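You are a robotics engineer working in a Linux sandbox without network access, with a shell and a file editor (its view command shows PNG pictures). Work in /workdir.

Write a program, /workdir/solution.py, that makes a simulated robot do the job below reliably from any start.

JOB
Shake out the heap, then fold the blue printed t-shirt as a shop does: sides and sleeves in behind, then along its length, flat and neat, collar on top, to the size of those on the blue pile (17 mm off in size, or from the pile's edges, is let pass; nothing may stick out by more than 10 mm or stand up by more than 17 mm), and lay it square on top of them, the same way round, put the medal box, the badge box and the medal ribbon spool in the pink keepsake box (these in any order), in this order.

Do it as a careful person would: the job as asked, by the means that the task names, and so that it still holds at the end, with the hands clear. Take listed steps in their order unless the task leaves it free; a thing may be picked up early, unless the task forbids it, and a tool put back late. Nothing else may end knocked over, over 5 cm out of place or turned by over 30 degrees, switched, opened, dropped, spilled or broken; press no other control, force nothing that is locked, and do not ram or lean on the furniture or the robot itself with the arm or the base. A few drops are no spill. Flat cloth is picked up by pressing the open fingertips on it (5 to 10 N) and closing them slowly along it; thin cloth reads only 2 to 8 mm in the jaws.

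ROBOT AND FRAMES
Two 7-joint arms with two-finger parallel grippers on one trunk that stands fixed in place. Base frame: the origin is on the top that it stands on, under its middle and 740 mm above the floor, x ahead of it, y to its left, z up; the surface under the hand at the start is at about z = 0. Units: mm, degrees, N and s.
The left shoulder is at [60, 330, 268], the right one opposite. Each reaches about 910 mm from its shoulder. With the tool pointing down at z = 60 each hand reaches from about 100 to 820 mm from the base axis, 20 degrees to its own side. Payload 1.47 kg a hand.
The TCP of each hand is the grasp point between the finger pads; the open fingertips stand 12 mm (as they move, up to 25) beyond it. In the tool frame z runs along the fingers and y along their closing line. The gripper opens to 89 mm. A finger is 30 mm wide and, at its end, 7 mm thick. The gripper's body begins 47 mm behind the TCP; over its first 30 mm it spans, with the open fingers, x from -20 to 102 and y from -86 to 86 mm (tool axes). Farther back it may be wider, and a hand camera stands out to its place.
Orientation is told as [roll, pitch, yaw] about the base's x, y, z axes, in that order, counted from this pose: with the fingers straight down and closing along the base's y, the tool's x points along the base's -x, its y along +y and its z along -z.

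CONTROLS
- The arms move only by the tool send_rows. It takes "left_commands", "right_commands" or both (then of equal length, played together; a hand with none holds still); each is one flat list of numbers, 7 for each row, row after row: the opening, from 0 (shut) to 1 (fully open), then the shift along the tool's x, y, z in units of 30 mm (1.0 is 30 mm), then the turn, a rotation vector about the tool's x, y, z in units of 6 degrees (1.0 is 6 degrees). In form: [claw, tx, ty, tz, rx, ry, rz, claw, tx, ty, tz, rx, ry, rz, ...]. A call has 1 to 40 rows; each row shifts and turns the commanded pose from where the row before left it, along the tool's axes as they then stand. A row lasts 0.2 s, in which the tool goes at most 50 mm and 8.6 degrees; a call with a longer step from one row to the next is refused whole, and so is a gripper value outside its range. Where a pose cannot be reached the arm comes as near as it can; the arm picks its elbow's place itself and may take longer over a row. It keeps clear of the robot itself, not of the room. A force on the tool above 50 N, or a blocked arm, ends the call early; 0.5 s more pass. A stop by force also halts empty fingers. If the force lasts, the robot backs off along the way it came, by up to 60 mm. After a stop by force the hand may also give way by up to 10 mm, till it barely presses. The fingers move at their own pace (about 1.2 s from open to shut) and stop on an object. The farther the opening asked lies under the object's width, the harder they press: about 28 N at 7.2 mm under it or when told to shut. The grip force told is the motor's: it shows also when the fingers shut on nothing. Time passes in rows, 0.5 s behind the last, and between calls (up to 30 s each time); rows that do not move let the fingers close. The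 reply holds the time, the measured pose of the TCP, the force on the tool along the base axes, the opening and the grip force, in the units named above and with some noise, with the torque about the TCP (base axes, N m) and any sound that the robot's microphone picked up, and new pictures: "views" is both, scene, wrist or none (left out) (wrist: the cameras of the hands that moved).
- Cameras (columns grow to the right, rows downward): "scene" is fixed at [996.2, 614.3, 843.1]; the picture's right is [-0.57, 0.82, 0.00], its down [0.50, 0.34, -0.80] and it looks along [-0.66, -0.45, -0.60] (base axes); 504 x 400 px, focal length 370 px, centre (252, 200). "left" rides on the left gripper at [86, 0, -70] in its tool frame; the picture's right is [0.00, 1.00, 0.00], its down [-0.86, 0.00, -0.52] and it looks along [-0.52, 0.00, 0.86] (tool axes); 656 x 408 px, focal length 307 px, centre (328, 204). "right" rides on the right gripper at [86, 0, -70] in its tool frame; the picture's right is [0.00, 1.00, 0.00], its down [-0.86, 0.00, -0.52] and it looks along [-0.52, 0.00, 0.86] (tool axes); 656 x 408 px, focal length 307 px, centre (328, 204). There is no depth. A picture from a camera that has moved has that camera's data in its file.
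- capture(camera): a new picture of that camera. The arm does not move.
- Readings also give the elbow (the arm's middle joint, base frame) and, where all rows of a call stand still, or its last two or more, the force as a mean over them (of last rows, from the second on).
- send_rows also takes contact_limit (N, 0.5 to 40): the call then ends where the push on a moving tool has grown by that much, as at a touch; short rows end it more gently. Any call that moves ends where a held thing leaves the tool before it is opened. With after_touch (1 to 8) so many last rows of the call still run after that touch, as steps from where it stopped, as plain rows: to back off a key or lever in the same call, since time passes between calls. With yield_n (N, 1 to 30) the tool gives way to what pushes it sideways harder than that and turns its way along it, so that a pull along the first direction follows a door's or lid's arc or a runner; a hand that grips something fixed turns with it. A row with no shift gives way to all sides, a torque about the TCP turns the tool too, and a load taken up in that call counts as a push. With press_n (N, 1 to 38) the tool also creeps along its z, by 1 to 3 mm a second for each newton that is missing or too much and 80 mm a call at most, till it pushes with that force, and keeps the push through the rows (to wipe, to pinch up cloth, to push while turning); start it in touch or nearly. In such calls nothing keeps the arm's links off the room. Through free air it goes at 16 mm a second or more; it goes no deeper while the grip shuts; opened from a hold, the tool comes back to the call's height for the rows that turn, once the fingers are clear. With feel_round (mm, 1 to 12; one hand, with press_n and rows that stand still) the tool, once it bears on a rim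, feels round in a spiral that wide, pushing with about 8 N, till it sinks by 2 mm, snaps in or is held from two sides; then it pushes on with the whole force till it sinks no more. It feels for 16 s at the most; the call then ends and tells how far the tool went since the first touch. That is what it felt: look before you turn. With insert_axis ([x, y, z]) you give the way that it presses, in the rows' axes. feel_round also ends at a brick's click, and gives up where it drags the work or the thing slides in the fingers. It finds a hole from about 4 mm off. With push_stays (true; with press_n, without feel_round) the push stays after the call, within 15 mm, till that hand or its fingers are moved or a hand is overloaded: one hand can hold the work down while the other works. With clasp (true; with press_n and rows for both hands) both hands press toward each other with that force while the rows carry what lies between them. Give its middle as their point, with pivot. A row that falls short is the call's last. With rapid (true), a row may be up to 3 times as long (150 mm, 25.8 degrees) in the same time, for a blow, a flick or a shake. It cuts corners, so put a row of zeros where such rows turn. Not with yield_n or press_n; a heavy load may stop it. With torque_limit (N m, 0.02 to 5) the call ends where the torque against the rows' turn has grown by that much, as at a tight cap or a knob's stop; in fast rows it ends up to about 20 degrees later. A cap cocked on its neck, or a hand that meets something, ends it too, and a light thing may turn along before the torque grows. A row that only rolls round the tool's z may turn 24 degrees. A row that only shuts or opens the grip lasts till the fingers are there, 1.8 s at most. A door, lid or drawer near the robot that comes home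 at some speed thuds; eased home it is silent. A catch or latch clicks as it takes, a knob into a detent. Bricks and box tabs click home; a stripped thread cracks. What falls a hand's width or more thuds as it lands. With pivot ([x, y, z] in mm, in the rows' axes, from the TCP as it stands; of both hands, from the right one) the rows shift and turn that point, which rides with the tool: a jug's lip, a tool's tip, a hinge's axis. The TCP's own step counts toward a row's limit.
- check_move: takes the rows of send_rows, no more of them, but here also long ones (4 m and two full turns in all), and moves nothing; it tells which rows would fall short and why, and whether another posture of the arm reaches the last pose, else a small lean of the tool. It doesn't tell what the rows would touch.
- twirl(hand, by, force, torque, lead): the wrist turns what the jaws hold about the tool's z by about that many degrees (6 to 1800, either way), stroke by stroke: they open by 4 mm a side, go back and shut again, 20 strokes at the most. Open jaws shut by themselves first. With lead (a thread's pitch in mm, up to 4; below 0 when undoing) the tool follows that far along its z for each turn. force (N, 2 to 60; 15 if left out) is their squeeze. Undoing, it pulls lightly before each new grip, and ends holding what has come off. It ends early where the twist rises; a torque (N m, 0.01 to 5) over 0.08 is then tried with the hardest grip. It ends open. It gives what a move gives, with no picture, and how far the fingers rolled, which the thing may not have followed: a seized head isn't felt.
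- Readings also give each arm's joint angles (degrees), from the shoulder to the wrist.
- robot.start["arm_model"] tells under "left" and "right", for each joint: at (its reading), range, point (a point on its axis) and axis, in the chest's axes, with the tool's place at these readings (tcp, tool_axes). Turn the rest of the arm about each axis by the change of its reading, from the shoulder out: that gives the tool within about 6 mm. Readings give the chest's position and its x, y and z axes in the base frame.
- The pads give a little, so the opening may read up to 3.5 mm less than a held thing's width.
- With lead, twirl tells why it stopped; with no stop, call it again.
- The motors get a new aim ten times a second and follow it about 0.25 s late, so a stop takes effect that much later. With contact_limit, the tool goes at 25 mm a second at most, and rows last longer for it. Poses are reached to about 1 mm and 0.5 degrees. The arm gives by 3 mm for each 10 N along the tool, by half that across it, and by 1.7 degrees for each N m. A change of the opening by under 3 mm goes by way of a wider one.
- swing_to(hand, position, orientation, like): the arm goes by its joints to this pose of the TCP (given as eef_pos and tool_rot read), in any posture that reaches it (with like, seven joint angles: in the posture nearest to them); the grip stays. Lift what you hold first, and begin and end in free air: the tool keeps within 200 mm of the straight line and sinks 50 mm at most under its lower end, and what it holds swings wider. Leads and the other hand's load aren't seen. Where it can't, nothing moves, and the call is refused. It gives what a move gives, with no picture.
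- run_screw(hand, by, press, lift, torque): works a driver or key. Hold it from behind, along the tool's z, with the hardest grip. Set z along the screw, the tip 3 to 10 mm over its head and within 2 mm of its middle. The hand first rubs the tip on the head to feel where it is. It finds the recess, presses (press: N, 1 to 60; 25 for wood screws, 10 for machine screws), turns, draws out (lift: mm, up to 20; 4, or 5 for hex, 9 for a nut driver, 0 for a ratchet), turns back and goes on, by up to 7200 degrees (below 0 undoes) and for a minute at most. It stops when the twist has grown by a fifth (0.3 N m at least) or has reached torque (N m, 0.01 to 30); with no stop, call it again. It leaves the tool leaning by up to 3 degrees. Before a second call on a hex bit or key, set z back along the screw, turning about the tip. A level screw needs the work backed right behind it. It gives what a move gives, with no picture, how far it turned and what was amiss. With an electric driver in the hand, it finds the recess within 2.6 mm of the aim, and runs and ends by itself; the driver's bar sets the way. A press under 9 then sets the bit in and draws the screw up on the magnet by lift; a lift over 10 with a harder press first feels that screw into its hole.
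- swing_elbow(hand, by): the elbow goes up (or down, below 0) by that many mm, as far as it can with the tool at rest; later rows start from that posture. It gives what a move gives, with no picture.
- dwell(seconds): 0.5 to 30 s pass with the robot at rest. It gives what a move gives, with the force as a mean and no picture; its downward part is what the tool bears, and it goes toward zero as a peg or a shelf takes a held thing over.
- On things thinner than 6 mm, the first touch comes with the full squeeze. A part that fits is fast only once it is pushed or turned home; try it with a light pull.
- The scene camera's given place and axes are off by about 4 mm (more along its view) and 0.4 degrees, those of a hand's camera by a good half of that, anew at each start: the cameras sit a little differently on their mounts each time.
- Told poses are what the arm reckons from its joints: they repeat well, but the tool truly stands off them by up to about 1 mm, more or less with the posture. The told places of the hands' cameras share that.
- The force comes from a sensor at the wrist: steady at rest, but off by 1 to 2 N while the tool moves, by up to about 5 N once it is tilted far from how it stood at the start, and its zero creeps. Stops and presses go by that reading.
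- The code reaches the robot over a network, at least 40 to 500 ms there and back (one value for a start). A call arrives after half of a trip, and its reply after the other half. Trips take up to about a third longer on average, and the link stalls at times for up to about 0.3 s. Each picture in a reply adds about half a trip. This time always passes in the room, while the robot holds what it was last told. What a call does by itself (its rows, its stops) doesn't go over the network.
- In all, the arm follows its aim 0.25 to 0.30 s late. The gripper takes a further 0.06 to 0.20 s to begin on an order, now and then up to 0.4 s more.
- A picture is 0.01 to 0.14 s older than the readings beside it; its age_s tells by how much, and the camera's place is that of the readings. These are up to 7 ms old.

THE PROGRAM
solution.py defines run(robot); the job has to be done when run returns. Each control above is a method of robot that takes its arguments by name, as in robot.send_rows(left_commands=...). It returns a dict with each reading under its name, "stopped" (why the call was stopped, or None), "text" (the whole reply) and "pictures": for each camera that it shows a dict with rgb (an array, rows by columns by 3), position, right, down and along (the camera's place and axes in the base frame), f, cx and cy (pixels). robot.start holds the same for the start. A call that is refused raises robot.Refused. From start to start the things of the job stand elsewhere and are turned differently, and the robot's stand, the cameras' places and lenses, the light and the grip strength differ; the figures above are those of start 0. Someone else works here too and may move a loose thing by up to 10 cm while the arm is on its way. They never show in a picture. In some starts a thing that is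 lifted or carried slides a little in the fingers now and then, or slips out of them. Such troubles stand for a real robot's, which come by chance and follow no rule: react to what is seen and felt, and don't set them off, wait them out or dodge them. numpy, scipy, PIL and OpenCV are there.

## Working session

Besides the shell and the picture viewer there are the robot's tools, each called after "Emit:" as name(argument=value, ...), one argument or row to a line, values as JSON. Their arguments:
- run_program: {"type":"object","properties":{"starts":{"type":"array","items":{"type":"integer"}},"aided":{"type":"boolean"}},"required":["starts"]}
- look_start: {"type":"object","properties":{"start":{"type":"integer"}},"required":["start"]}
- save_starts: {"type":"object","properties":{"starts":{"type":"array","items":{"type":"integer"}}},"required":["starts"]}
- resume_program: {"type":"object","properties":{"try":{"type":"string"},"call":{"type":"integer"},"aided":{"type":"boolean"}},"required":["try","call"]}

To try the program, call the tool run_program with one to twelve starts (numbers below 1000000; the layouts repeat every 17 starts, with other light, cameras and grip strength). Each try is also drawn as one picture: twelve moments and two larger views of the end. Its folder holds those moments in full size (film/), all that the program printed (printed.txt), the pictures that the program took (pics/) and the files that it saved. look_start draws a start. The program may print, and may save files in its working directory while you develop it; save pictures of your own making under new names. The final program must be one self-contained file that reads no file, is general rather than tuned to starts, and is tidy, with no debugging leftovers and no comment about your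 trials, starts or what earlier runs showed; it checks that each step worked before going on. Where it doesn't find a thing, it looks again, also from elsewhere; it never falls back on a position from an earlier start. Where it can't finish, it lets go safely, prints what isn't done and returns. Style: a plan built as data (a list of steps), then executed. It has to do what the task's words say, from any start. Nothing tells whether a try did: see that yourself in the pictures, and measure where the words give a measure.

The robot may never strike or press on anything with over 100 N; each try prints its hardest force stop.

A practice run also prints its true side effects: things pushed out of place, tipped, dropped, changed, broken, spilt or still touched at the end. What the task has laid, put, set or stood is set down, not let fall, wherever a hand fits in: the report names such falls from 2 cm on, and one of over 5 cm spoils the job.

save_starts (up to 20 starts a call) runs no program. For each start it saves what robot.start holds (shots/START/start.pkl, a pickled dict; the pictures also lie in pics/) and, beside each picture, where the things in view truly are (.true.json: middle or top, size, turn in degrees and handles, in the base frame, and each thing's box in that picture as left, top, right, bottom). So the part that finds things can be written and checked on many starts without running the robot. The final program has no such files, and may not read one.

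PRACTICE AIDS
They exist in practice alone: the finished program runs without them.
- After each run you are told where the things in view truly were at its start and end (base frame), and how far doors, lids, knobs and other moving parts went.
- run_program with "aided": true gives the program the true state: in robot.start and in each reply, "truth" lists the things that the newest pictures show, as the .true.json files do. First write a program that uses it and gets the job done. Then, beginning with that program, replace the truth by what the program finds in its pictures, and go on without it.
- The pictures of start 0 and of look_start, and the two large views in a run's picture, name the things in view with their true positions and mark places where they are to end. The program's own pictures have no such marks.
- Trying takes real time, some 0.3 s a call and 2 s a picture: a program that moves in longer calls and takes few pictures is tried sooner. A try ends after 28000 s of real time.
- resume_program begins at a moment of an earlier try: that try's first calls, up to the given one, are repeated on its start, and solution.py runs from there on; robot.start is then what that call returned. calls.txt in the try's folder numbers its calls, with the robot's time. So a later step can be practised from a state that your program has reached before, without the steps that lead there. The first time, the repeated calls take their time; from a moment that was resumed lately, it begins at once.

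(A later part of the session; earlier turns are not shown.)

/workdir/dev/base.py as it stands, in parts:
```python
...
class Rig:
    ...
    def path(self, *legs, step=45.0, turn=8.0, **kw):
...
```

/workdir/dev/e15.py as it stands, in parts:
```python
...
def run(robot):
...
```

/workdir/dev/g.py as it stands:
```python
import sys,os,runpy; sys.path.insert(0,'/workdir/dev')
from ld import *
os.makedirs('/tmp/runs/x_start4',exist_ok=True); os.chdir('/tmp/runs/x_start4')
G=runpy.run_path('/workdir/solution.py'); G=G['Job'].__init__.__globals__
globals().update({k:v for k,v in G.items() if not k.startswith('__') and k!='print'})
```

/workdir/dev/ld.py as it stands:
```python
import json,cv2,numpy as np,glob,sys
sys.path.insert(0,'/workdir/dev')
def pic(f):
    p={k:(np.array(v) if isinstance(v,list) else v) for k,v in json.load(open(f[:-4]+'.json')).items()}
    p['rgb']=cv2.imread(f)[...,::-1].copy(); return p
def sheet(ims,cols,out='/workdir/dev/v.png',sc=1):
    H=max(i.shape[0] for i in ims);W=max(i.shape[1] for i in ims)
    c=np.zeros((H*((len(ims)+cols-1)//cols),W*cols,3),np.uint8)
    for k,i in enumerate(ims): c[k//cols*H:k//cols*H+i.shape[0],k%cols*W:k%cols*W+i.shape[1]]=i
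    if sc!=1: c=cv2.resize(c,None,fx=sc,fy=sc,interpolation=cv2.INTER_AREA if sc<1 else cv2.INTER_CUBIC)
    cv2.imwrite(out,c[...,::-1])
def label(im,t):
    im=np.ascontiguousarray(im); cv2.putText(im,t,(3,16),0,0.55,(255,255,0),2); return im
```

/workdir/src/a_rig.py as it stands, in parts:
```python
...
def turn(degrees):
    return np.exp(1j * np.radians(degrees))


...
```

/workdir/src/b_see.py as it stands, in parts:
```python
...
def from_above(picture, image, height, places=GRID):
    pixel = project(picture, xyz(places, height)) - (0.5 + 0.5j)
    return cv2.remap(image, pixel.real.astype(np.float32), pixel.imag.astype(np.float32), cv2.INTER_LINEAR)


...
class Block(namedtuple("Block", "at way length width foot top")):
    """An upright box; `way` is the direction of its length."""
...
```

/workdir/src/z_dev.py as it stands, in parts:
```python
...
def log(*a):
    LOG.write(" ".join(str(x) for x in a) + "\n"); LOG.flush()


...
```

```bash
cd /workdir; cat dev/tops.py | head -20; cat dev/fin.py; grep -E "^(LOOK|BLOCK|HEM|PINCH|SLIDE|ONPILE|STEP|could)" runs/027_start215/log.txt | sed -n '/fold the shirt along/,$p' | cut -c1-220 | head -40; grep -E "^(LOOK|BLOCK|HEM|PINCH|SLIDE|ONPILE|STEP|could)" runs/027_start211/log.txt | sed -n '/fold the shirt along/,$p' | cut -c1-220 | head -24;  grep -E "^(LOOK|BLOCK|HEM|PINCH|SLIDE|ONPILE|STEP|could)" runs/027_start216/log.txt | sed -n '/fold the shirt along/,$p' | cut -c1-220 | head -24
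```

```text
import sys,glob; sys.path.insert(0,'/workdir/dev')
from ld import *
cols=int(sys.argv[1]); sc=float(sys.argv[2]); ims=[]
for a in sys.argv[3:]:
    d,_,sel=a.partition(':'); d=d if d.startswith('/') else '/workdir/runs/'+d
    F=sorted(glob.glob(d+'/top*.png'))
    if sel: F=eval('F[%s]'%sel.replace('..',':')) if '..' in sel else [f for f in F if str(int(f[-6:-4])) in sel.split(',')]
    ims+=[cv2.imread(f)[...,::-1] for f in F]
    if not sel or '..' in sel: ims+=[ims[0]*0]*(-len(ims)%cols)
sheet(ims,cols,sc=sc)
"""fin.py COLS run... : last stereo picture of the pile, rectified in the pile's frame"""
from g import *
import re
ims=[]
for d in sys.argv[2:]:
    L=open(f'/workdir/runs/{d}/log.txt').read() if os.path.exists(f'/workdir/runs/{d}/log.txt') else ''
    F=sorted(glob.glob(f'/workdir/runs/{d}/pics/*_left.png')); P=[pic(f) for f in F]
    pairs=[(k,k+1) for k in range(len(F)-1) if 400<P[k]['position'][2]<425 and 400<P[k+1]['position'][2]<425 and abs(P[k]['position'][1]-P[k+1]['position'][1]-140)<6]
    if not pairs: continue
    st=re.findall(r'STEREO (\d+) \[(-?\d+),(-?\d+)\] (-?\d+)',L)
    n,x,y,h=st[-1]; pile=Block(complex(int(x),int(y)),turn(int(h)),229,189,15,50)
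    own=np.arange(-150,150,.75)[:,None]+1j*np.arange(-130,130,.75)
    v=[from_above(P[k],P[k]['rgb'],72.,pile.at+pile.way*own) for k in pairs[-1]]
    im=np.where((own.imag>0)[...,None],v[0],v[1]); im=np.ascontiguousarray(np.uint8(np.clip(im*1.25,0,255)))
    px=lambda z:(int((z.imag+130)/.75),int((z.real+150)/.75))
    cv2.rectangle(im,px(-114.5-94.5j),px(114.5+94.5j),(255,255,0),1)
    ims.append(label(im,d))
sheet(ims,int(sys.argv[1]))
STEP fold the shirt along its length call 72 t 178.7
LOOK 8 call 74 area 73368 own [[235,-22,21],[228,51,12],[538,-31,13],[530,-2,21]] neck [640,15,2] top 35.0 open 0.51
BLOCK [439,9] 180 420 176 beyond 9 widths [184,176,176,182]
PINCH fold_length l [241,74] z4 spin 90 lean 6 r [241,-54] z4 spin -90 lean 6
STEP lay the shirt on the pile call 78 t 197.7
LOOK 9 call 80 area 39948 own [[600,-18,16],[605,48,25],[539,-31,11],[531,-2,18]] neck [640,15,2] top 48.0 open 0.29
BLOCK [536,5] 179 227 184 beyond 3 widths [181,184,188,186]
HEM 43.0
HEM 45.0
PINCH take_corners l [619,70] z3 spin 89 lean 6 r [612,-62] z4 spin -91 lean 11
LOOK 10 call 85 area 38792 own [[593,-16,12],[606,49,19],[533,-31,12],[525,-1,18]] neck [628,13,2] top 39.0 open 0.27
BLOCK [526,6] 180 219 186 beyond 2 widths [184,186,186,182]
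HEM 41.0
HEM 47.0
PINCH take_corners l [601,72] z2 spin 90 lean 6 r [597,-60] z3 spin -90 lean 10
STEP draw its front taut call 91 t 248.4
ONPILE call 96 ends [-78,99] L 177 sides [-89,98] W 187 letters [25,-2] peak [48,-31] 54 med 39 TRUE along [-70,105] across [-86,99] top 50 neck [-65,6]
SLIDE [459,396] [425,400] 0
ONPILE call 102 ends [-98,96] L 194 sides [-86,91] W 178 letters [6,1] peak [45,-44] 51 med 33 TRUE along [-89,97] across [-87,96] top 45 neck [-90,5]
SLIDE [440,400] [425,400] 0
ONPILE call 108 ends [-105,90] L 195 sides [-90,95] W 185 letters [-3,1] peak [55,-59] 51 med 33 TRUE along [-94,94] across [-88,96] top 45 neck [-97,1]
SLIDE [432,400] [425,400] 0
STEP pat it flat call 111 t 289.8
ONPILE call 117 ends [-104,95] L 199 sides [-98,91] W 189 letters [-2,-2] peak [49,-35] 41 med 28 TRUE along [-98,100] across [-96,95] top 36 neck [-99,-4]
ONPILE call 123 ends [-102,98] L 200 sides [-100,96] W 196 letters [0,-4] peak [-71,-5] 44 med 28 TRUE along [-97,100] across [-97,95] top 35 neck [-97,-5]
ONPILE call 128 ends [-108,96] L 204 sides [-89,94] W 182 letters [-2,-4] peak [38,-40] 35 med 24 TRUE along [-98,100] across [-97,95] top 35 neck [-100,-5]
ONPILE call 134 ends [-103,95] L 198 sides [-99,91] W 191 letters [-1,-5] peak [-65,-9] 49 med 28 TRUE along [-98,99] across [-98,95] top 35 neck [-99,-6]
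STEP have it lie flat and square on the pile call 134 t 354.7
could not have it lie flat and square on the pile: it is 198 by 191 mm, 49 mm high, and up to 20 mm off the pile's edges
STEP shake the shirt out and lay it flat call 137 t 358.0
PINCH take_off_pile l [474,357] z54 spin 87 lean 0
could not shake the shirt out and lay it flat: stopped in row 3 (left hand): the held thing left the tool; the commanded pose is now the measured one
STEP shake the shirt out and lay it flat call 142 t 366.1
could not shake the shirt out and lay it flat: the shirt would not lie flat
STEP fold the shirt along its length call 132 t 367.5
LOOK 18 call 133 area 76876 own [[198,-25,18],[203,69,13],[527,47,16],[507,86,14]] neck [614,60,2] top 30.0 open 0.53
BLOCK [408,44] -175 429 183 beyond 5 widths [183,182,187,187]
PINCH fold_length l [201,92] z4 spin 95 lean 6 r [211,-36] z4 spin -85 lean 6
STEP lay the shirt on the pile call 137 t 384.0
LOOK 19 call 139 area 41348 own [[578,10,18],[562,100,14],[528,46,14],[506,87,11]] neck [614,60,2] top 36.0 open 0.29
BLOCK [504,52] -176 234 185 beyond 3 widths [179,188,187,188]
HEM 47.0
HEM 51.0
PINCH take_corners l [580,123] z3 spin 94 lean 6 r [588,-9] z4 spin -86 lean 10
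LOOK 20 call 143 area 39880 own [[577,18,21],[575,98,16],[533,49,15],[515,90,11]] neck [613,57,2] top 34.0 open 0.28
BLOCK [507,56] -180 227 186 beyond 2 widths [174,186,186,186]
HEM 57.0
HEM 53.0
PINCH take_corners l [578,122] z2 spin 90 lean 5 r [576,-10] z3 spin -90 lean 10
STEP draw its front taut call 149 t 430.0
ONPILE call 154 ends [-79,128] L 207 sides [-84,86] W 170 letters [25,7] peak [20,-28] 46 med 34 TRUE along [-78,127] across [-81,103] top 41 neck [-62,-2]
SLIDE [491,437] [461,418] 0
ONPILE call 161 ends [-96,118] L 214 sides [-85,95] W 180 letters [10,1] peak [91,-54] 40 med 30 TRUE along [-84,124] across [-90,102] top 34 neck [-80,-5]
SLIDE [479,426] [461,418] 0
ONPILE call 168 ends [-106,107] L 213 sides [-86,96] W 182 letters [-4,1] peak [55,-25] 41 med 30 TRUE along [-108,118] across [-84,102] top 35 neck [-84,-4]
STEP pat it flat call 168 t 470.7
ONPILE call 175 ends [-103,111] L 214 sides [-84,92] W 176 letters [-1,1] peak [26,39] 33 med 27 TRUE along [-111,120] across [-83,101] top 26 neck [-99,-11]
ONPILE call 181 ends [-104,112] L 217 sides [-80,94] W 174 letters [-1,1] peak [-14,-18] 33 med 26 TRUE along [-109,122] across [-83,101] top 27 neck [-98,-10]
STEP fold the shirt along its length call 81 t 234.9
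LOOK 10 call 82 area 78172 own [[213,-4,17],[221,79,13],[541,25,15],[498,57,22]] neck [629,60,2] top 41.0 open 0.54
BLOCK [421,46] -179 428 184 beyond 12 widths [186,184,184,193]
PINCH fold_length l [218,105] z4 spin 91 lean 6 r [221,-23] z4 spin -89 lean 6
STEP lay the shirt on the pile call 86 t 250.5
LOOK 11 call 88 area 41464 own [[588,4,24],[581,91,18],[541,25,14],[500,59,20]] neck [630,59,2] top 41.0 open 0.29
BLOCK [520,50] -180 232 189 beyond 4 widths [178,189,194,185]
HEM 55.0
HEM 53.0
PINCH take_corners l [599,116] z3 spin 90 lean 5 r [596,-16] z4 spin -90 lean 10
LOOK 12 call 92 area 38808 own [[607,8,19],[608,90,15],[564,32,15],[526,71,19]] neck [629,57,2] top 38.0 open 0.27
BLOCK [538,59] 172 218 191 beyond 4 widths [187,193,194,185]
HEM 49.0
HEM 47.0
PINCH take_corners l [620,115] z2 spin 82 lean 6 r [601,-16] z3 spin -98 lean 10
STEP draw its front taut call 98 t 300.4
ONPILE call 103 ends [-82,124] L 206 sides [-85,99] W 184 letters [23,-4] peak [35,-4] 45 med 36 TRUE along [-70,128] across [-95,99] top 48 neck [-40,13]
SLIDE [513,416] [480,412] 0
ONPILE call 110 ends [-101,121] L 222 sides [-81,95] W 176 letters [11,11] peak [49,-28] 44 med 33 TRUE along [-88,125] across [-96,99] top 33 neck [-95,8]
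SLIDE [497,428] [480,415] 0
ONPILE call 117 ends [-109,112] L 221 sides [-88,100] W 188 letters [-3,8] peak [86,62] 42 med 32 TRUE along [-105,121] across [-86,97] top 38 neck [-106,-1]
SLIDE [485,422] [480,412] 0
STEP pat it flat call 120 t 350.2
ONPILE call 127 ends [-111,112] L 224 sides [-90,100] W 190 letters [-3,2] peak [80,62] 38 med 30 TRUE along [-110,123] across [-87,96] top 27 neck [-107,-9]
```

```bash
cd /workdir; for d in runs/027_start*; do echo "== $d"; awk '/^HEM/{printf "H%s ", $2} /^PINCH take_corners/{f=3; printf "\n"; next} f>0 && /^  #.*pinch/{s=$0; gsub(/ j\[[^]]*\]/,"",s); print s; f--} /^STEP draw its/{f=0} /^LOOK/{f=0}' $d/log.txt | cut -c1-150; done; python3 dev/tops.py 4 1.15 027_start215:8,9,10 027_start211:19,20 027_start216:10,11,12
```

```text
== runs/027_start204
H63.0 H53.0 
  #135 pinch:986 t382 w3643 |l [595,157,27] F[-1,0,5] g58.7 |r [611,18,26] F[0,-1,4] g64.8 
  #136 pinch:990 t385 w3715 |l [564,153,48] F[0,0,0] g7.6 |r [578,15,48] F[0,0,0] g9.4 
== runs/027_start206
H47.0 H49.0 
  #103 pinch:986 t277 w2560 |l [581,122,29] F[0,1,7] g46.7 |r [593,-12,30] F[0,-1,5] g46.4 
  #104 pinch:990 t281 w2660 |l [557,121,48] F[0,0,0] g5.2 |r [568,-14,49] F[0,0,0] g5.2 
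== runs/027_start211
H47.0 H51.0 
  #140 pinch:986 t393 w3887 |l [582,123,29] F[-1,1,5] g48.4 |r [592,-12,30] F[-1,-1,7] g48.0 
  #141 pinch:990 t397 w3958 |l [556,123,48] F[-1,0,0] g6.4 |r [567,-14,48] F[0,0,0] g2.0 
H57.0 H53.0 
  #144 pinch:986 t407 w4030 |l [580,123,27] F[-1,1,7] g58.4 |r [580,-13,28] F[-1,-1,6] g54.9 
  #145 pinch:990 t409 w4085 |l [549,123,47] F[0,0,0] g8.1 |r [552,-14,47] F[0,0,0] g6.8 
== runs/027_start212
H41.0 H41.0 
  #92 pinch:986 t239 w2345 |l [594,139,29] F[-1,0,4] g40.3 |r [590,4,30] F[0,-1,3] g39.7 
  #93 pinch:990 t241 w2421 |l [573,140,48] F[0,0,0] g6.4 |r [569,2,49] F[0,0,0] g6.4 
== runs/027_start213
H63.0 H67.0 
  #121 pinch:986 t322 w2789 |l [596,122,26] F[0,-1,4] g60.8 |r [602,-14,27] F[-1,-1,8] g67.6 
  #122 pinch:990 t325 w2896 |l [565,121,48] F[0,-1,0] g6.5 |r [567,-15,50] F[0,0,0] g6.0 
  #133 pinch:986 t363 w3459 |l [490,416,80] F[-1,-1,9] g61.2 |r [420,-249,425] F[0,0,0] g88.8 
== runs/027_start214
== runs/027_start215
H43.0 H45.0 
  #81 pinch:986 t207 w1550 |l [622,71,29] F[-1,0,5] g46.5 |r [617,-65,30] F[-1,0,5] g39.6 
  #82 pinch:990 t210 w1627 |l [597,71,48] F[0,-1,0] g6.0 |r [596,-65,49] F[0,0,0] g3.3 
H41.0 H47.0 
  #86 pinch:986 t225 w1717 |l [605,72,28] F[-1,0,7] g51.6 |r [602,-65,29] F[-2,-1,6] g44.4 
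  #87 pinch:990 t228 w1826 |l [578,73,47] F[-1,0,1] g8.4 |r [578,-65,48] F[0,1,0] g7.2 
== runs/027_start216
H55.0 H53.0 
  #89 pinch:986 t260 w2114 |l [602,118,27] F[-1,0,5] g57.4 |r [600,-18,29] F[0,0,6] g48.7 
  #90 pinch:990 t264 w2242 |l [572,117,48] F[0,-1,0] g6.5 |r [575,-19,48] F[0,1,1] g4.0 
H49.0 H47.0 
  #93 pinch:986 t275 w2349 |l [624,115,27] F[-2,2,8] g56.4 |r [606,-18,28] F[0,0,6] g52.4 
  #94 pinch:990 t278 w2480 |l [594,119,47] F[0,-1,0] g8.4 |r [578,-15,46] F[0,1,0] g8.1 
== runs/027_start219
H77.0 H73.0 
  #104 pinch:986 t290 w2874 |l [487,170,24] F[-1,0,7] g69.4 |r [485,35,25] F[0,0,4] g67.5 
  #105 pinch:990 t292 w2973 |l [451,170,48] F[0,-1,0] g8.2 |r [451,34,49] F[0,1,0] g8.2 
== runs/027_start220
H55.0 H53.0 
  #125 pinch:986 t344 w3424 |l [493,171,28] F[0,1,5] g52.1 |r [493,36,29] F[-1,0,6] g52.5 
  #126 pinch:990 t346 w3490 |l [466,172,47] F[0,0,0] g8.0 |r [465,36,49] F[0,1,0] g8.0 
== runs/027_start221
H41.0 H41.0 
  #94 pinch:986 t261 w2235 |l [617,116,30] F[0,0,5] g41.2 |r [623,-18,30] F[0,-1,4] g40.4 
  #95 pinch:990 t264 w2323 |l [595,115,47] F[0,0,0] g1.6 |r [602,-20,48] F[0,0,0] g2.0 
H51.0 H43.0 
  #98 pinch:986 t274 w2397 |l [611,113,27] F[-2,0,7] g56.0 |r [612,-20,28] F[-2,-1,7] g54.4 
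  #99 pinch:990 t277 w2513 |l [582,114,47] F[0,-1,0] g8.0 |r [584,-22,48] F[0,0,0] g5.2 
== runs/027_start225
```

View /workdir/dev/v.png

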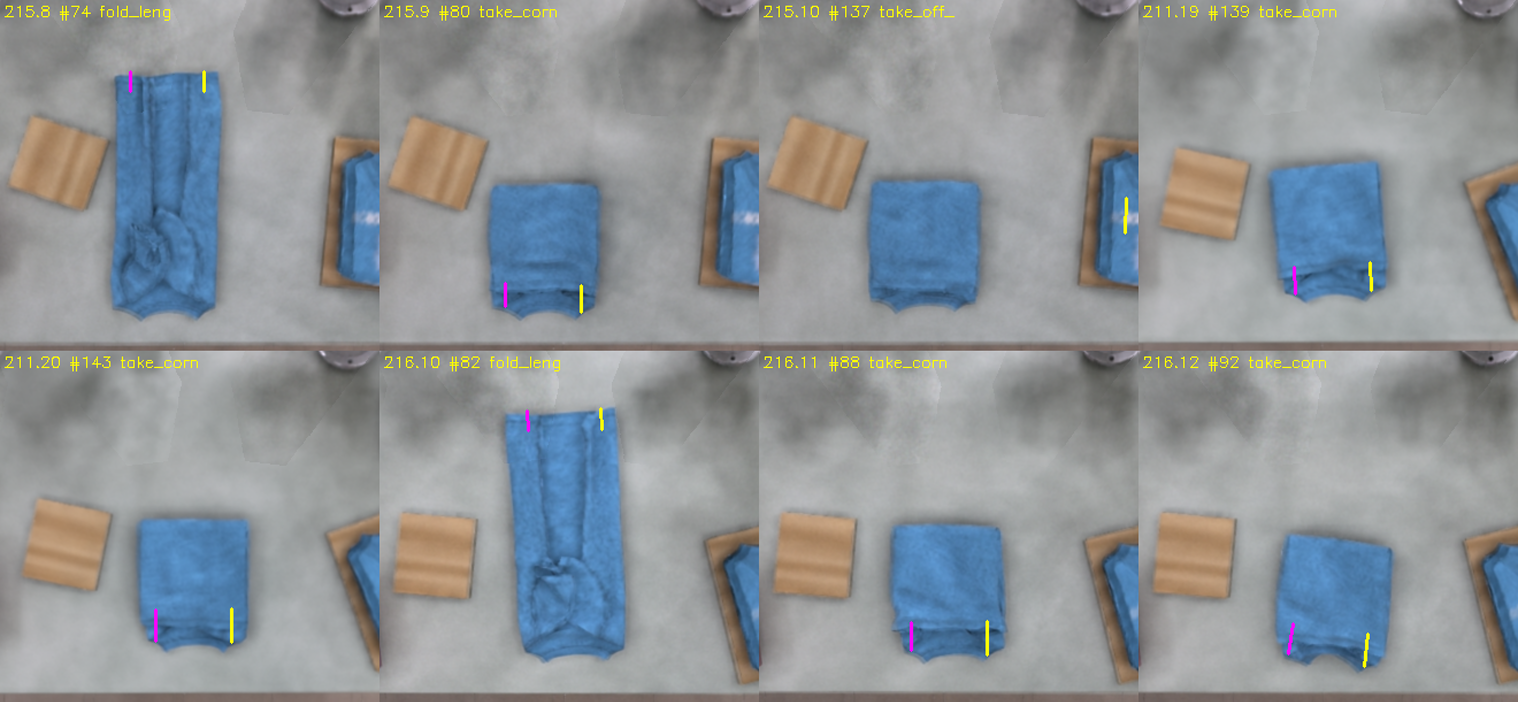

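```bash
cd /workdir; cat dev/t14.py | head -30
```

```text
"""t14.py COLS run ... : Relief on every stereo pair of these runs"""
from g import *
import re,time
ims=[]
def show(r,t):
    col=cv2.applyColorMap(np.uint8(np.clip(r.heights/50*255,0,255)),cv2.COLORMAP_TURBO)[...,::-1].copy(); col[~r.mask]//=3
    px=lambda z:(int((z.imag+130)/1.25),int((z.real+150)/1.25))
    cv2.rectangle(col,px(-114.5-94.5j),px(114.5+94.5j),(255,255,255),1)
    e,s=r.ends(),r.sides(); cv2.rectangle(col,px(complex(e[0],s[0])),px(complex(e[1],s[1])),(255,0,255),1)
    cv2.circle(col,px(r.letters),3,(255,255,255),-1); cv2.circle(col,px(r.peak()[0]),4,(0,0,0),1)
    return label(col,t)
for d in sys.argv[2:]:
    L=open(f'/workdir/runs/{d}/log.txt').read()
    st=re.findall(r'STEREO (\d+) \[(-?\d+),(-?\d+)\] (-?\d+)\nTRUTH ?(.*)',L)
    F=sorted(glob.glob(f'/workdir/runs/{d}/pics/*_left.png')); P=[pic(f) for f in F]
    pairs=[(k,k+1) for k in range(len(F)-1) if abs(P[k]['position'][2]-P[k+1]['position'][2])<3 and 400<P[k]['position'][2]<425 and abs(P[k]['position'][1]-P[k+1]['position'][1]-140)<5]
    for (n,x,y,h,tr),(a,b) in zip(st,pairs):
        pile=Block(complex(int(x),int(y)),turn(int(h)),229,189,15,50); t0=time.time()
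        try: r=Relief([P[a],P[b]],pile)
        except Trouble as t: print(d,n,t); continue
        e,s=r.ends(),r.sides(); T=''
        if tr:
            c,top,nk=re.match(r'(\S+) top (\S+) neck (\S+)',tr).groups(); c=np.array(eval(c)); o=((c[:,0]+1j*c[:,1])-pile.at)/pile.way; nk=eval(nk)
            T=f"TRUE along {I([o.real.min(),o.real.max()])} across {I([o.imag.min(),o.imag.max()])} top {float(top)-50:.0f} neck {I((complex(*nk[:2])-pile.at)/pile.way)}"
        print(d[4:],n,'ends',I(e),'L',round(e[1]-e[0]),'sides',I(s),'W',round(s[1]-s[0]),I(r.sides(-65,-25)),I(r.sides(50,90)),'peak',I(r.peak()[0]),round(r.peak()[1]),'med',round(np.median(r.heights[r.inner])),T)
        ims.append(show(r,d[9:]+' '+n))
sheet(ims,int(sys.argv[1]),sc=1.15)
```

```bash
cd /workdir; cat src/b_see.py; cd dev; python3 fin.py 4 027_start204 027_start206 027_start211 027_start212 027_start215 027_start216 027_start219 027_start221
```

```text
# ---------------------------------------------------------------- seeing

ORIGIN, CELL, CELLS = 0 - 520j, 2.0, (370, 600)
GRID = ORIGIN + CELL * (np.arange(CELLS[0])[:, None] + 1j * np.arange(CELLS[1]))
FINGER_SHADE = np.array([[.38, .15], [.33, .37], [.45, .68], [1.0, .68], [.83, .52], [.74, .47], [.50, .14]])


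def project(picture, points):
    offset = points - picture["position"]
    depth = np.maximum(offset @ picture["along"], 1e-6)
    return (picture["cx"] + picture["f"] * (offset @ picture["right"]) / depth
            + 1j * (picture["cy"] + picture["f"] * (offset @ picture["down"]) / depth))


def ground(picture, pixel, height):
    """Where the ray through a pixel meets the level plane at this height."""
    u, v = (np.real(pixel) - picture["cx"]) / picture["f"], (np.imag(pixel) - picture["cy"]) / picture["f"]
    ray = [picture["along"][k] + u * picture["right"][k] + v * picture["down"][k] for k in range(3)]
    return complex(*picture["position"][:2]) + (ray[0] + 1j * ray[1]) * (height - picture["position"][2]) / np.minimum(ray[2], -1e-6)


def pixels(picture):
    rows, columns = picture["rgb"].shape[:2]
    return np.arange(columns) + 0.5 + 1j * (np.arange(rows)[:, None] + 0.5)


def from_above(picture, image, height, places=GRID):
    pixel = project(picture, xyz(places, height)) - (0.5 + 0.5j)
    return cv2.remap(image, pixel.real.astype(np.float32), pixel.imag.astype(np.float32), cv2.INTER_LINEAR)


def cell_of(z):
    index = np.rint((z - ORIGIN) / CELL)
    return np.clip(index.real.astype(int), 0, CELLS[0] - 1), np.clip(index.imag.astype(int), 0, CELLS[1] - 1)


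def unshaded(picture):
    """1 where the open fingers leave the view free."""
    free = np.ones(picture["rgb"].shape[:2], np.float32)
    for side in (1, -1):
        cv2.fillPoly(free, [np.int32(FINGER_SHADE * (side, 1) * picture["f"] + (picture["cx"], picture["cy"]))], 0)
    return free


def balanced(picture):
    """The picture with the grey of the table made neutral and of brightness 1."""
    rgb = cv2.GaussianBlur(picture["rgb"].astype(np.float32), (0, 0), 0.7) + 4
    grey = rgb[(rgb.max(2) < 1.3 * rgb.min(2)) & (rgb.min(2) > 60)]
    return rgb / (np.median(grey, axis=0) if len(grey) else np.float32(140))


def sweep(pictures, places, heights):
    """For each place the height at which the fine grain of two pictures agrees best, how well it does, and the colour."""
    def blurred(image, sigma=4.5):
        return cv2.GaussianBlur(np.float32(image), (0, 0), sigma)

    greys = [np.log(picture["rgb"].mean(2) + 8.0) for picture in pictures]
    layers = [np.dstack([blurred(grey, 0.7) - blurred(grey, 3.5), unshaded(p), balanced(p)]) for grey, p in zip(greys, pictures)]
    scores, colours = [], []
    for height in heights:
        a, b = (from_above(picture, layer, height, places) for picture, layer in zip(pictures, layers))
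        alike = blurred(a[..., 0] * b[..., 0]) / np.sqrt(blurred(a[..., 0] ** 2) * blurred(b[..., 0] ** 2) + 1e-9)
        scores.append(alike * (a[..., 1] * b[..., 1] > 0.99))
        colours.append((a[..., 2:] + b[..., 2:]) / 2)
    scores = ndi.gaussian_filter(np.array(scores), (0.7, 1.5, 1.5))
    best = ndi.median_filter(scores.argmax(0), 5)
    return heights[best], scores.max(0), np.take_along_axis(np.array(colours), best[None, ..., None], 0)[0]


COLOURS = {
    "shirt": lambda r, g, b: (b > 1.45 * r) & (g > 1.22 * r) & (b > 1.06 * g) & (g - r > 0.33 * (b - r)) & (b > 0.18),
    "navy": lambda r, g, b: (b > 1.3 * g) & (b > 1.2 * r) & (b > 0.15) & (g - r < 0.33 * (b - r)),
    "yellow": lambda r, g, b: (b < 0.62 * g) & (g > 0.8 * r) & (g > 0.3),
    "pink": lambda r, g, b: (r > 2 * g) & (b > 1.15 * g) & (r > 0.25),
    "wood": lambda r, g, b: (r > 1.12 * g) & (g > 1.14 * b) & (r < 1.8 * g) & (r > 0.4),
    "laden wood": lambda *rgb: COLOURS["wood"](*rgb) | COLOURS["navy"](*rgb) | COLOURS["yellow"](*rgb),
}


def coloured(rgb, colour):
    return COLOURS[colour](*np.moveaxis(rgb, -1, 0))


def blobs(mask, count=3):
    labels, _ = ndi.label(mask)
    sizes = np.bincount(labels.ravel())[1:]
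    return [labels == k + 1 for k in np.argsort(-sizes)[:count] if sizes[k] > 25]


class Block(namedtuple("Block", "at way length width foot top")):
    """An upright box; `way` is the direction of its length."""

    def corners(self):
        return self.at + self.way * (np.array([1, 1, -1, -1]) * self.length + np.array([1j, -1j, -1j, 1j]) * self.width) / 2

    def distance(self, z):
        """How far places lie outside its footprint; below 0 inside."""
        own = (z - self.at) / self.way
        a, b = np.abs(np.real(own)) - self.length / 2, np.abs(np.imag(own)) - self.width / 2
        return np.hypot(np.maximum(a, 0), np.maximum(b, 0)) + np.minimum(np.maximum(a, b), 0)


def fit_block(picture, blob, block, outline=None):
    """The block moved so that its silhouette fits the blob best, and the misfit in mm."""
    ways = turn(np.arange(0, 360, 10))[:, None].conj()
    hull = cv2.convexHull(np.int32(np.argwhere(blob)[:, ::-1]))[:, 0] @ (1, 1j) + (0.5 + 0.5j)
    seen = (hull * ways).real.max(1) + 0.5
    scale = np.linalg.norm(xyz(block.at, block.top) - picture["position"]) / picture["f"]
    own = block.corners() - block.at if outline is None else outline

    def misfit(p):
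        corners = block.at + complex(p[0], p[1]) + turn(p[2]) * own
        drawn = project(picture, np.vstack([xyz(corners, block.foot), xyz(corners, block.top)]))
        return scale * ((drawn * ways).real.max(1) - seen)

    best = min((least_squares(misfit, [1, 1, angle], loss="soft_l1", f_scale=2.0, max_nfev=30)
                for angle in range(30, 180 if outline is None else 360, 60)), key=lambda fit: fit.cost)
    return block._replace(at=block.at + complex(*best.x[:2]), way=turn(best.x[2])), np.abs(best.fun).mean()


def within(z, region):
    low, high = region
    return (z.real > low.real) & (z.real < high.real) & (z.imag > low.imag) & (z.imag < high.imag)


def find_block(picture, colour, shapes, region, floor=lambda at: 0.0, tolerance=5.0, outline=None):
    """The best fitting box of this colour and of one of these (length, width, height) in the region, or None."""
    mask = coloured(balanced(picture), colour) & within(ground(picture, pixels(picture), 20.0), region)
    fits = []
    for blob in blobs(ndi.binary_opening(ndi.binary_fill_holes(ndi.binary_closing(mask, iterations=4)), iterations=2)):
        for rank, (length, width, height) in enumerate(shapes):
            at = ground(picture, pixels(picture)[blob].mean(), height)
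            block, misfit = fit_block(picture, blob, Block(at, 1 + 0j, length, width, floor(at), floor(at) + height), outline)
            fits.append((misfit + 2 * (rank > 0), block))
    fits = [fit for fit in fits if fit[0] < tolerance]
    return min(fits, key=lambda fit: fit[0])[1] if fits else None


def find_disc(picture, diameter, height, region, floor):
    """An upright cylinder with a white top that is brighter all round than what lies beside it, or None."""
    rgb = from_above(picture, balanced(picture), height + 4.0)
    white = np.minimum(rgb[..., 0], 1.15 * rgb.min(2))
    radius = diameter / 2 / CELL
    offsets = np.arange(-16, 17)[:, None] + 1j * np.arange(-16, 17)

    def sector(k, inner, outer):
        part = (np.abs(offsets) >= inner) & (np.abs(offsets) <= outer) & (np.abs(wrap(heading(offsets) - 45 * k)) <= 30)
        return cv2.filter2D(white, -1, np.float32(part / part.sum()))

    inside = np.array([sector(k, 0, radius - 1) for k in range(8)])
    steps = np.array([sector(k, radius - 2.5, radius - 0.5) - sector(k, radius + 0.5, radius + 2.5) for k in range(8)])
    score = (steps.mean(0) - 2 * inside.std(0)) * (inside.min(0) > 0.9) * (steps.min(0) > 0.02) * within(GRID, region)
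    if score.max() < 0.1:
        return None
    peak = (score > 0.8 * score.max()) & (np.abs(GRID - GRID.flat[score.argmax()]) < 6)
    at = np.average(GRID[peak], weights=score[peak] - 0.8 * score.max())
    foot = floor(at)
    return Block(ground(picture, project(picture, xyz(at, height + 4.0)), foot + height), 1 + 0j, diameter, diameter, foot, foot + height)
```

View /workdir/dev/v.png

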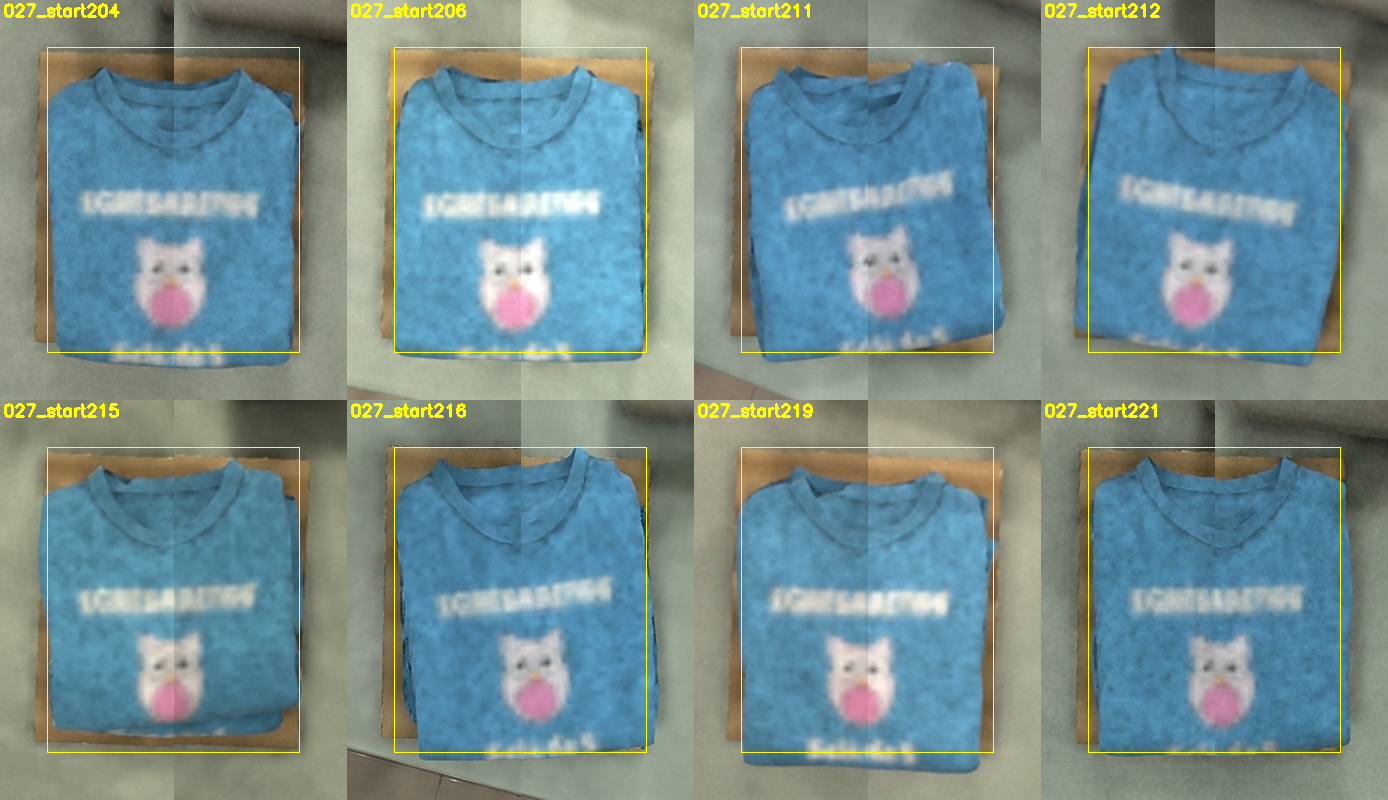

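```bash
cd /workdir/dev; cat g.py; cat > first.py <<'EOF'
"""first.py COLS K run... : K-th stereo picture of the pile, rectified in the pile's frame"""
from g import *
import re
ims=[]
for d in sys.argv[3:]:
    L=open(f'/workdir/runs/{d}/log.txt').read() if os.path.exists(f'/workdir/runs/{d}/log.txt') else ''
    F=sorted(glob.glob(f'/workdir/runs/{d}/pics/*_left.png')); P=[pic(f) for f in F]
    pairs=[(k,k+1) for k in range(len(F)-1) if 400<P[k]['position'][2]<425 and 400<P[k+1]['position'][2]<425 and abs(P[k]['position'][1]-P[k+1]['position'][1]-140)<6]
    st=re.findall(r'STEREO (\d+) \[(-?\d+),(-?\d+)\] (-?\d+)',L)
    if not pairs or not st: continue
    n,x,y,h=st[-1]; pile=Block(complex(int(x),int(y)),turn(int(h)),229,189,15,50)
    own=np.arange(-150,150,1.)[:,None]+1j*np.arange(-130,130,1.)
    for K in sys.argv[2].split(','):
      if int(K)>=len(pairs): continue
      v=[from_above(P[k],P[k]['rgb'],76.,pile.at+pile.way*own) for k in pairs[int(K)]]
      im=np.where((own.imag>0)[...,None],v[0],v[1]); im=np.ascontiguousarray(np.uint8(np.clip(im*1.25,0,255)))
      px=lambda z:(int((z.imag+130)),int((z.real+150)))
      cv2.rectangle(im,px(-114.5-94.5j),px(114.5+94.5j),(255,255,0),1)
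      ims.append(label(im,f"{d[9:]} {K} {x},{y} yaw {h}"))
sheet(ims,int(sys.argv[1]))
EOF
python3 first.py 5 0 027_start204 027_start206 027_start211 027_start212 027_start215 027_start216 027_start219 027_start220 027_start221; for s in 211 212 216 204; do grep " stack:" ../runs/027_start$s/log.txt | tail -3 | cut -c1-200; done
```

```text
import sys,os,runpy; sys.path.insert(0,'/workdir/dev')
from ld import *
os.makedirs('/tmp/runs/x_start4',exist_ok=True); os.chdir('/tmp/runs/x_start4')
G=runpy.run_path('/workdir/solution.py'); G=G['Job'].__init__.__globals__
globals().update({k:v for k,v in G.items() if not k.startswith('__') and k!='print'})
  #147 stack:1445 t424 w4303 |l [436,481,261] F[0,0,0] g8.1 j[138,39,-157,160,43,22,57] |r [482,347,246] F[-2,2,2] g6.0 j[102,68,-62,89,21,-18,134] 
  #148 stack:1449 t427 w4348 |l [443,484,93] F[1,0,1] g8.1 j[120,6,-139,156,27,10,68] |r [490,354,89] F[-1,1,1] g5.6 j[74,64,-25,58,12,32,126] 
  #149 stack:1450 t430 w4379 |l [368,455,173] F[0,0,0] g30.0 j[129,43,-149,164,38,39,60] |r [415,325,168] F[0,1,1] g29.6 j[88,44,-32,82,9,30,129] 
  #95 stack:1445 t255 w2758 |l [417,548,277] F[-1,0,1] g6.4 j[115,36,-156,150,58,42,20] |r [426,402,264] F[1,2,1] g5.1 j[105,69,-63,82,20,-13,139] 
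  #96 stack:1449 t258 w2817 |l [422,549,92] F[0,0,1] g6.4 j[105,3,-135,151,40,16,33] |r [427,408,89] F[1,2,3] g5.1 j[90,75,-48,55,27,28,141] 
  #97 stack:1450 t261 w2873 |l [343,536,172] F[0,0,0] g29.4 j[110,34,-151,158,43,44,27] |r [347,395,167] F[1,1,1] g29.4 j[106,60,-52,74,22,29,144] 
  #96 stack:1445 t294 w2922 |l [470,478,259] F[0,0,0] g8.1 j[137,31,-154,154,49,20,47] |r [501,340,243] F[0,1,0] g7.1 j[101,70,-65,88,17,-17,140] 
  #97 stack:1449 t297 w3039 |l [472,479,92] F[1,0,2] g8.1 j[119,0,-137,151,21,10,67] |r [504,346,88] F[1,1,2] g7.1 j[76,66,-30,57,11,32,134] 
  #98 stack:1450 t300 w3105 |l [394,458,171] F[0,0,0] g30.4 j[126,35,-146,160,41,37,53] |r [427,324,167] F[0,0,0] g30.4 j[90,48,-37,80,8,31,136] 
  #138 stack:1445 t399 w4021 |l [434,534,266] F[0,-1,0] g7.2 j[-124,50,121,130,120,-47,-58] |r [450,387,248] F[-1,0,0] g8.6 j[105,74,-68,82,18,-13,146] 
  #139 stack:1449 t403 w4124 |l [442,536,93] F[1,-1,1] g7.2 j[-95,45,84,126,115,-43,-56] |r [454,395,86] F[-1,0,1] g8.3 j[88,74,-45,56,15,26,149] 
  #140 stack:1450 t406 w4170 |l [362,524,172] F[0,0,0] g29.9 j[-121,47,110,135,126,-53,-63] |r [375,383,165] F[-1,-1,1] g29.5 j[104,61,-53,74,16,28,148] 
```

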